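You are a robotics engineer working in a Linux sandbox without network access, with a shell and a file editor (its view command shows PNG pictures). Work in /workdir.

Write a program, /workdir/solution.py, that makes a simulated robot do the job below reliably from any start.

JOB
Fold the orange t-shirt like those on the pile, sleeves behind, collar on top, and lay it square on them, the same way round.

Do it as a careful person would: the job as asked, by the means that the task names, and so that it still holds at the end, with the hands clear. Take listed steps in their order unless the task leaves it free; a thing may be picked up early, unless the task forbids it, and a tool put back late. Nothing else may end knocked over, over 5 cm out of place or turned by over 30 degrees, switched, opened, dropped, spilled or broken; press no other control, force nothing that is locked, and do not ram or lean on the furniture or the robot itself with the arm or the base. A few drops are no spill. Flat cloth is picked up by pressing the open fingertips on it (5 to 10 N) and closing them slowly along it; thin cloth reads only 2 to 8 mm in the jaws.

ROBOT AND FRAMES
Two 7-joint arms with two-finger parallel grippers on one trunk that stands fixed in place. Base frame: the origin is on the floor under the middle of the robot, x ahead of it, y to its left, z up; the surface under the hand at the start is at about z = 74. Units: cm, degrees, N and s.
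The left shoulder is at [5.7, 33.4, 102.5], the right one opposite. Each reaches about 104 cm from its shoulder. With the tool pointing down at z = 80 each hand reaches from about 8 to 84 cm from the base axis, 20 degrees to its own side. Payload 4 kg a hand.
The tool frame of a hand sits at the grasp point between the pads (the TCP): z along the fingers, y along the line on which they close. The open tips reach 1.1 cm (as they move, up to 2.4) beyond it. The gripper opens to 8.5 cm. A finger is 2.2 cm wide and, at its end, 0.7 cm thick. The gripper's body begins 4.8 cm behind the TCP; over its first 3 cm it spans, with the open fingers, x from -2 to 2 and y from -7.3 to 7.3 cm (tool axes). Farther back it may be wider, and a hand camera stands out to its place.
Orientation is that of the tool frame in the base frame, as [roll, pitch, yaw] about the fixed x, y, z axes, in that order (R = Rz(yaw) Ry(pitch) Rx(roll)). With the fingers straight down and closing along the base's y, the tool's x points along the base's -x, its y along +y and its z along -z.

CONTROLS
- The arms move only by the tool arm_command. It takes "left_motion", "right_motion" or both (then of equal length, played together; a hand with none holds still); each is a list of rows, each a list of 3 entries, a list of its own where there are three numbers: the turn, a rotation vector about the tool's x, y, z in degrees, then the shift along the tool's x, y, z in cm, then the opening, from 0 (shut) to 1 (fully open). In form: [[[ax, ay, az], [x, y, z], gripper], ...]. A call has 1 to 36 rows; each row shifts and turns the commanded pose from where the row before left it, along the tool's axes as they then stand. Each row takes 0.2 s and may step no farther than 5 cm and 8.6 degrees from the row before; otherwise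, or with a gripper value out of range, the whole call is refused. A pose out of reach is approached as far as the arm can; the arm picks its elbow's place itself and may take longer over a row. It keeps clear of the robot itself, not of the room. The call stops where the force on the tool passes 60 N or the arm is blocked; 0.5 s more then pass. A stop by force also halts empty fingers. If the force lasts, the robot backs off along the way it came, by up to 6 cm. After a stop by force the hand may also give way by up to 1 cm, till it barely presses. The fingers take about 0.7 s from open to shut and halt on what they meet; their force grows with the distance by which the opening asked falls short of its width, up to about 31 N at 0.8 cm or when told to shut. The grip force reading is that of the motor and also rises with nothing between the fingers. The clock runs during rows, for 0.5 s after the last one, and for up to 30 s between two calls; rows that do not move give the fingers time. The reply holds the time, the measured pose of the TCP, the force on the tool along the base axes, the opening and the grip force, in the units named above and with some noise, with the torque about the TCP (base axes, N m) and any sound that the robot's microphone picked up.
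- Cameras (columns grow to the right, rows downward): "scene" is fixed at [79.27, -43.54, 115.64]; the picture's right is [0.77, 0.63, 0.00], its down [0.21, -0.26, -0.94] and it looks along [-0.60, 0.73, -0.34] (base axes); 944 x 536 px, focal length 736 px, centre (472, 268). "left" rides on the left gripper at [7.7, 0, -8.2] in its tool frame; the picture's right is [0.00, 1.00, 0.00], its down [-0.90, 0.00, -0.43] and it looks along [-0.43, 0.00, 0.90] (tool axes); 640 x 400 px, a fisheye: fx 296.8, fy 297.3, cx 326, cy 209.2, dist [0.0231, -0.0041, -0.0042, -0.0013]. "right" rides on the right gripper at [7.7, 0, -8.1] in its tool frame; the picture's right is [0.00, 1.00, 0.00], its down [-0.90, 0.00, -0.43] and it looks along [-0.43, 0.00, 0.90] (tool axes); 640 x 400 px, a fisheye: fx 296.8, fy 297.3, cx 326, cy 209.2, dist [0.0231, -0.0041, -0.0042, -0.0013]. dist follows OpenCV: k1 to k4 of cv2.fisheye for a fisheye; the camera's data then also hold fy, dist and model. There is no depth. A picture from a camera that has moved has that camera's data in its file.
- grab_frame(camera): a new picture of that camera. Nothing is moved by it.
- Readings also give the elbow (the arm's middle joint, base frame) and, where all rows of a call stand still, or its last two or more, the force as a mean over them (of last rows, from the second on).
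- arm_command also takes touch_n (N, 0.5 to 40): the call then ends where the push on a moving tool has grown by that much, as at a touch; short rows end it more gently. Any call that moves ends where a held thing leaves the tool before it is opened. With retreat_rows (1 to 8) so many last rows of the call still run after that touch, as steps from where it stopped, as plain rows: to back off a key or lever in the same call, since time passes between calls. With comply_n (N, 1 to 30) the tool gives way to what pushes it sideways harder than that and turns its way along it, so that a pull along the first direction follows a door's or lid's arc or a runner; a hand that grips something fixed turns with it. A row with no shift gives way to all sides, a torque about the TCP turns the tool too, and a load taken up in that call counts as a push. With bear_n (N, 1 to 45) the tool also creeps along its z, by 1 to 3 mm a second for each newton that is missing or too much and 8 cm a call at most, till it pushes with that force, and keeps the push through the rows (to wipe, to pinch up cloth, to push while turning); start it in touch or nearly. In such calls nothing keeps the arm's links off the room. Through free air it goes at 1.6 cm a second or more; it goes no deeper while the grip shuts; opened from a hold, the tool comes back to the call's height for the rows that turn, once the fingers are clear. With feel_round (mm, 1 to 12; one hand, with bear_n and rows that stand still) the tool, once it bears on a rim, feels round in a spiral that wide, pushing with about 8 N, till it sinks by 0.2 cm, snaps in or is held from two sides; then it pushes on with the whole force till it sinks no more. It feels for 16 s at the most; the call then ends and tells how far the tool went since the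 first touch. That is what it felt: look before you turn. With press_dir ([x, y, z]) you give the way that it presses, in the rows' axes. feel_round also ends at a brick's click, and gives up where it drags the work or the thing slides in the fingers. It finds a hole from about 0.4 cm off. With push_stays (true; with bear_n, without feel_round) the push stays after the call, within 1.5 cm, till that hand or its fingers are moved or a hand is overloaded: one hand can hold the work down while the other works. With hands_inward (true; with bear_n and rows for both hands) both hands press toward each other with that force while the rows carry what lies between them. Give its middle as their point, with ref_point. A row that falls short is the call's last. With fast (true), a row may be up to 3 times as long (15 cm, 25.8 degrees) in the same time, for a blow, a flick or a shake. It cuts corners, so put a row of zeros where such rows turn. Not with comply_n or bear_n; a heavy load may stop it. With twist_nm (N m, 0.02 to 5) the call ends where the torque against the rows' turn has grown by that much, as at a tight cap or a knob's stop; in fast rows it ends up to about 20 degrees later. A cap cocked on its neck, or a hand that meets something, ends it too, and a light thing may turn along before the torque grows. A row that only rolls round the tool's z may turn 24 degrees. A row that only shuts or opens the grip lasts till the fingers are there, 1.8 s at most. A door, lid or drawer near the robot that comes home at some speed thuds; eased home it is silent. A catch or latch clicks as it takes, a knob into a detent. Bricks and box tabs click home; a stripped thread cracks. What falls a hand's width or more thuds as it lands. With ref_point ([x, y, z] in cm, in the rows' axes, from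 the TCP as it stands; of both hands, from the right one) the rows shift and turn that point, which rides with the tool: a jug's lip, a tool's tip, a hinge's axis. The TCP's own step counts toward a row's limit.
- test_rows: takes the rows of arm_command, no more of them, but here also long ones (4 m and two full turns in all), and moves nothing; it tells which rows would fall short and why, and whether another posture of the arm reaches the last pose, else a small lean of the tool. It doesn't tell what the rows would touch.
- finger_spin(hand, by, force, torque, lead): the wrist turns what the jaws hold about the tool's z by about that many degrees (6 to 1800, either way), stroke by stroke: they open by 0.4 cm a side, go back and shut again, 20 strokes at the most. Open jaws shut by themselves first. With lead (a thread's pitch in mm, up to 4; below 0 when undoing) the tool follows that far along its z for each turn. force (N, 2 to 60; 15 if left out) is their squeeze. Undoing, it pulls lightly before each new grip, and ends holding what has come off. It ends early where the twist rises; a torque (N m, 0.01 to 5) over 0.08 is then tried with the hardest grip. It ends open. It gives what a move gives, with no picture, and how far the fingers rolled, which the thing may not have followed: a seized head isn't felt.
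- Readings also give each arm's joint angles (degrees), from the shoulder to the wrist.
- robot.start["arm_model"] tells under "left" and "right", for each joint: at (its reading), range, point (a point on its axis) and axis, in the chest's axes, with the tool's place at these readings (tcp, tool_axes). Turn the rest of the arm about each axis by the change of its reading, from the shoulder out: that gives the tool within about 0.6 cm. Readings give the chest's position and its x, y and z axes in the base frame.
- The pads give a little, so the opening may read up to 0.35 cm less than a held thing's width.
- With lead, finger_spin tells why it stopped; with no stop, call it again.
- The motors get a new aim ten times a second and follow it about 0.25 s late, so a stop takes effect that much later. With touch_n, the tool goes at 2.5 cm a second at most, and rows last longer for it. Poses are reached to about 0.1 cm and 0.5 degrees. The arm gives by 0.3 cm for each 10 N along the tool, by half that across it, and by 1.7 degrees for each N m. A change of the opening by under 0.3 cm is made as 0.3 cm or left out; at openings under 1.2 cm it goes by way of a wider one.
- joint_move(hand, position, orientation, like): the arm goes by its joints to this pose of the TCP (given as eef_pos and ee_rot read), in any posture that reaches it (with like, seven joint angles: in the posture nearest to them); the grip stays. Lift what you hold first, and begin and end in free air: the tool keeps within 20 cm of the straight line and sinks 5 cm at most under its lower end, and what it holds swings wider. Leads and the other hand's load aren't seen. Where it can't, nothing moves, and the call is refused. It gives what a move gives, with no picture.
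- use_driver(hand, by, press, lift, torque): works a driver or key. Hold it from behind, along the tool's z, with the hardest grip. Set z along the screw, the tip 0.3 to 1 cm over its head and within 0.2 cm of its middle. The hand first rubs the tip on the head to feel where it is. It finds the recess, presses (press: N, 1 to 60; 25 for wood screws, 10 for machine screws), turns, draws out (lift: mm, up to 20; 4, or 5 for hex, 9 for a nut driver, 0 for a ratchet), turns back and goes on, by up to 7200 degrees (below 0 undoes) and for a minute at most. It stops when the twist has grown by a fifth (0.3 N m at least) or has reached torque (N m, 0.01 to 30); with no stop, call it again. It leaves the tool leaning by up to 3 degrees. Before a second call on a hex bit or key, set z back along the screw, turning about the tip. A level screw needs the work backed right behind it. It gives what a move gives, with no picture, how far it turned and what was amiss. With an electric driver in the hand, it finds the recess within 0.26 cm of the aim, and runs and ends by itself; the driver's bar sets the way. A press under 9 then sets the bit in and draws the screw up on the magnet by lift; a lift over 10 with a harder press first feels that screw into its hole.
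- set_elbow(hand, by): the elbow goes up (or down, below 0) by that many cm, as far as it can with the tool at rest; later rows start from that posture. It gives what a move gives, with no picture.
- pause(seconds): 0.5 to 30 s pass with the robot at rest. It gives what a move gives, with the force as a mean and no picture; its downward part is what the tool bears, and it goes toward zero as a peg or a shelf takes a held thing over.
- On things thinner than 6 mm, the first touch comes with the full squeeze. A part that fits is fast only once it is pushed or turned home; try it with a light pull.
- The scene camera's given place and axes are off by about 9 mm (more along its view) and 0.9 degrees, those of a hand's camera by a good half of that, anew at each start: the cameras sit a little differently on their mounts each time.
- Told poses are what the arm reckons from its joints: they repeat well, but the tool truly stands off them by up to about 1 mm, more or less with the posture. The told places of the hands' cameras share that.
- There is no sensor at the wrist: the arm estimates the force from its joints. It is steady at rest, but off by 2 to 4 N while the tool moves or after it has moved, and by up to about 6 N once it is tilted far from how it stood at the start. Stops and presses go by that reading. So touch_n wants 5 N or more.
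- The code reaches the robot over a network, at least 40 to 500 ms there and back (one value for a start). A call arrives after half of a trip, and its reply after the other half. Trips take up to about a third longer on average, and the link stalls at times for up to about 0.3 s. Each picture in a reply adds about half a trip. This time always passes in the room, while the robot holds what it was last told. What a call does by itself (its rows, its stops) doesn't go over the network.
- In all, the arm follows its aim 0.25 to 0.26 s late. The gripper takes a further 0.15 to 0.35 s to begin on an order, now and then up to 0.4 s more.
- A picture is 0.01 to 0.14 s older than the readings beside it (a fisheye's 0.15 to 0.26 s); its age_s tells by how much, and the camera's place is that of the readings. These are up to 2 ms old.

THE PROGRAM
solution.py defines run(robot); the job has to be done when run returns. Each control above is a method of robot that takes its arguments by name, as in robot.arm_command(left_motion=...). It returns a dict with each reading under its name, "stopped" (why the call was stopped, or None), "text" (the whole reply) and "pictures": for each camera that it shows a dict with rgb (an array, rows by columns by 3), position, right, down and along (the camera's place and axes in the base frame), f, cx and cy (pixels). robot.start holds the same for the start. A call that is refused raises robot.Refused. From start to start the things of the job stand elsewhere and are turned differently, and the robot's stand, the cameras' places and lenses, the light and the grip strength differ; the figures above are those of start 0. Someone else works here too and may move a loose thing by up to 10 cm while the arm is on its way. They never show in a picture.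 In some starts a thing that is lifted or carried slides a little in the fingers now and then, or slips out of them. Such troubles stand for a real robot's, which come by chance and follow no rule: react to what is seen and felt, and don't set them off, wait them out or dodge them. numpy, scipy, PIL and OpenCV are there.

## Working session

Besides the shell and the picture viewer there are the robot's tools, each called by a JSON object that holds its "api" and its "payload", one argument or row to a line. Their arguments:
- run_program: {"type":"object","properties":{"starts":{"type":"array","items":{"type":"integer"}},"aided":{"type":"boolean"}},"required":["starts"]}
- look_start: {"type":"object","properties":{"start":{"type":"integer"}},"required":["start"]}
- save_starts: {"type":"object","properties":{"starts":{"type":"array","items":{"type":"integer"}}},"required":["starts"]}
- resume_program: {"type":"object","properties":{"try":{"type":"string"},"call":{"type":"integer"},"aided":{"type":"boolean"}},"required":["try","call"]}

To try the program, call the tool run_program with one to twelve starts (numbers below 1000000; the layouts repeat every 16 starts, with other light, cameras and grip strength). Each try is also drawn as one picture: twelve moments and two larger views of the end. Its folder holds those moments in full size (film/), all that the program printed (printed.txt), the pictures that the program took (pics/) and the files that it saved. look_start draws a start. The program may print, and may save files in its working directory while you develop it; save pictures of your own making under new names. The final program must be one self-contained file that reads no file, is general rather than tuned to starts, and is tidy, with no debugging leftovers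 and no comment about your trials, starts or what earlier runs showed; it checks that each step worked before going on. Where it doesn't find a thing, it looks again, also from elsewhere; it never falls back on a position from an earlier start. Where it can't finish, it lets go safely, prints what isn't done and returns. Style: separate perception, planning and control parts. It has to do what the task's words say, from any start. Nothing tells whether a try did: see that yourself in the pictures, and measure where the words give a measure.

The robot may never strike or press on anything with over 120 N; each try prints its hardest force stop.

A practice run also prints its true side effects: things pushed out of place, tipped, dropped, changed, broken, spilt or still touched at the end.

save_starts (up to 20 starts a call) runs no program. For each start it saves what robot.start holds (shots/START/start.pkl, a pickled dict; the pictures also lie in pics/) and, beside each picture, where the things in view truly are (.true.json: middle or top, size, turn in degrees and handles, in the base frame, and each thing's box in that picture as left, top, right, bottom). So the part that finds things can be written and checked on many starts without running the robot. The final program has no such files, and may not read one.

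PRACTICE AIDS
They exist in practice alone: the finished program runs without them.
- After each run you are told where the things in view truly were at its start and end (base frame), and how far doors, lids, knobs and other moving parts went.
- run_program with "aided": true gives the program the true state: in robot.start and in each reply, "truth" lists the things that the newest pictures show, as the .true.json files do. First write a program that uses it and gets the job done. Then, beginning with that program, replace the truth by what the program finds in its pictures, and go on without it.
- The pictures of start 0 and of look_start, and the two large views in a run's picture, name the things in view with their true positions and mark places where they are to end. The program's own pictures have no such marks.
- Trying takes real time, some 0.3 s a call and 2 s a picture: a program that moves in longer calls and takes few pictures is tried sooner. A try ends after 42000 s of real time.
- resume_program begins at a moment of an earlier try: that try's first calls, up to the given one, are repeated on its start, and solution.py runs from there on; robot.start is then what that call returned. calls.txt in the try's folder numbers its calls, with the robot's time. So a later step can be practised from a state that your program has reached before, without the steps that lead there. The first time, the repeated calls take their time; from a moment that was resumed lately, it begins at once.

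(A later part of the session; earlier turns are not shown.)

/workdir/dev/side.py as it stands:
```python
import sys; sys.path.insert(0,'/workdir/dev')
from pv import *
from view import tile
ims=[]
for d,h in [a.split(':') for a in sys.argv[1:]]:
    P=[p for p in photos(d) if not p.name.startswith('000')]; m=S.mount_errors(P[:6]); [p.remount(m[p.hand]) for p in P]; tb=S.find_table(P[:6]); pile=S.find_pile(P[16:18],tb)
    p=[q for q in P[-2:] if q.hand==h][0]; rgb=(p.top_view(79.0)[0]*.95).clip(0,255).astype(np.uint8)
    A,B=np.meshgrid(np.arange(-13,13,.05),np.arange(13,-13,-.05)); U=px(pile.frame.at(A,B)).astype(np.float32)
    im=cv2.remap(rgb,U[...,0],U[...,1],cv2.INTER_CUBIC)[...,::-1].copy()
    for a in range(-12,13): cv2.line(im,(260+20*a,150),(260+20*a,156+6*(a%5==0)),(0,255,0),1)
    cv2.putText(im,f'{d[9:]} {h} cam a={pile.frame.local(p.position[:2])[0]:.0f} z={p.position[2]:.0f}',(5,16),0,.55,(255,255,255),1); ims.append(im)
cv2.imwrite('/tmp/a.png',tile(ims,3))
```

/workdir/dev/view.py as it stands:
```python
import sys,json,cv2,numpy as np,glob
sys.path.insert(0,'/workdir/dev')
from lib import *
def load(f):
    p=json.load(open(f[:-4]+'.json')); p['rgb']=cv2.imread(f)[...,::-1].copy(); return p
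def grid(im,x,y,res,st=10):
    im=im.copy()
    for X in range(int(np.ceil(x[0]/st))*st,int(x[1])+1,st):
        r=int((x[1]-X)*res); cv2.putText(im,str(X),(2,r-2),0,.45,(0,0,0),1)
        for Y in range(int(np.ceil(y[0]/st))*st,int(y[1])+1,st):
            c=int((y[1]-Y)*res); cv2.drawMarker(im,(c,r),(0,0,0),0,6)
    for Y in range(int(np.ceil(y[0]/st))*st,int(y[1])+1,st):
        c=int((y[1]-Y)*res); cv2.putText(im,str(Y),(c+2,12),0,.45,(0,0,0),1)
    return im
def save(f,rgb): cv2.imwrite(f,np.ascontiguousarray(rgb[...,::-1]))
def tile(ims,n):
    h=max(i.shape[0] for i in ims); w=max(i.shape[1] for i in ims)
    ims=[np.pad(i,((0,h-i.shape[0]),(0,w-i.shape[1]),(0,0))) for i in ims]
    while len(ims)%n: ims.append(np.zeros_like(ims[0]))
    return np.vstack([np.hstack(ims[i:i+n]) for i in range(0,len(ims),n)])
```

View /tmp/a.png

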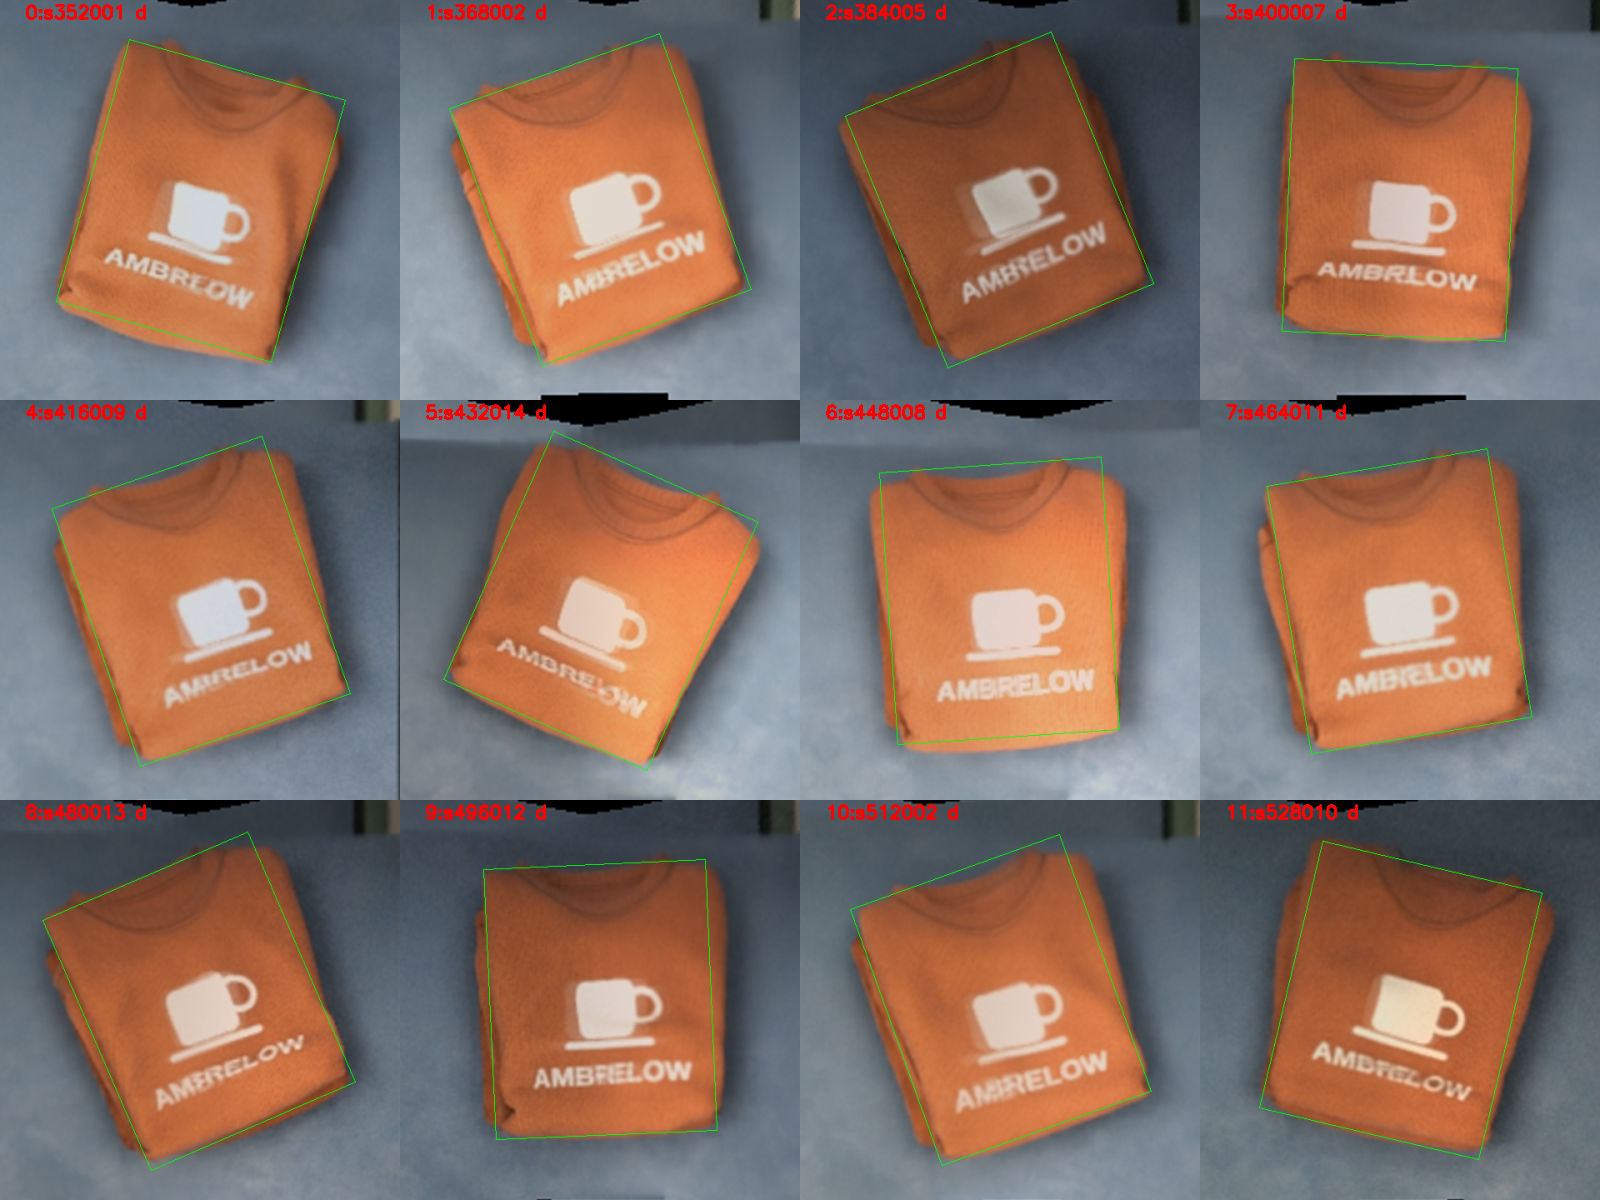

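```bash
cd /workdir && python3 dev/side.py 047_start368002:left 047_start464011:left 047_start528010:left 047_start480013:left 047_start384005:right 047_start400007:right
```

```text
(no output)
```

View /tmp/a.png

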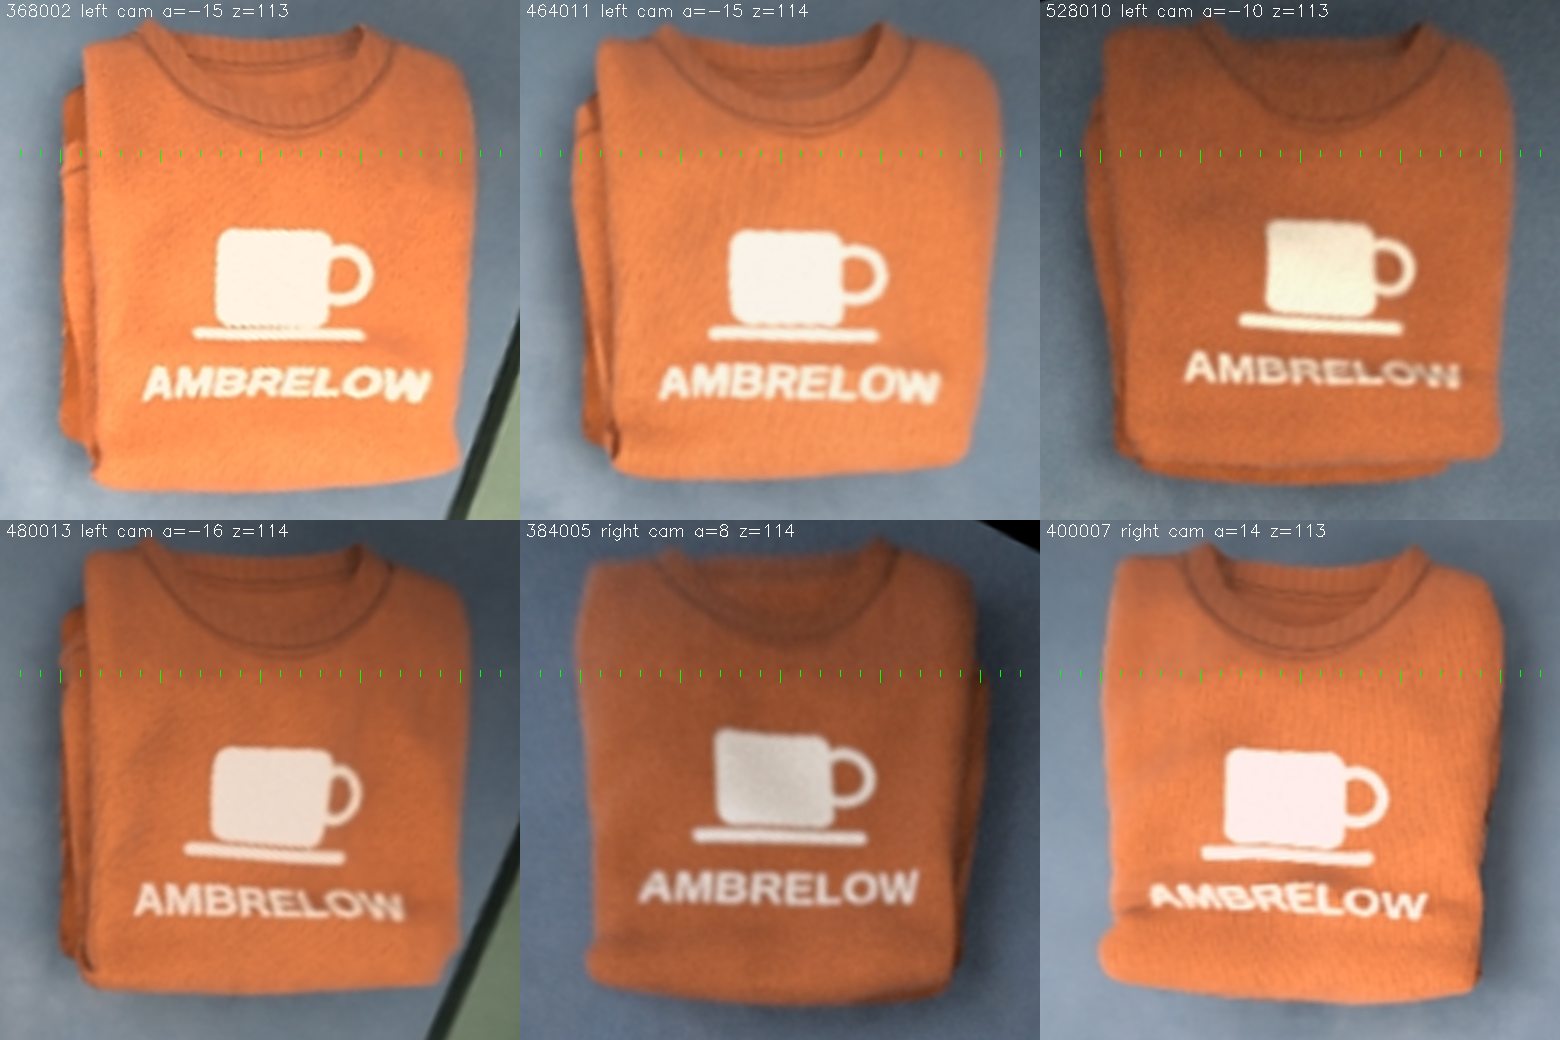

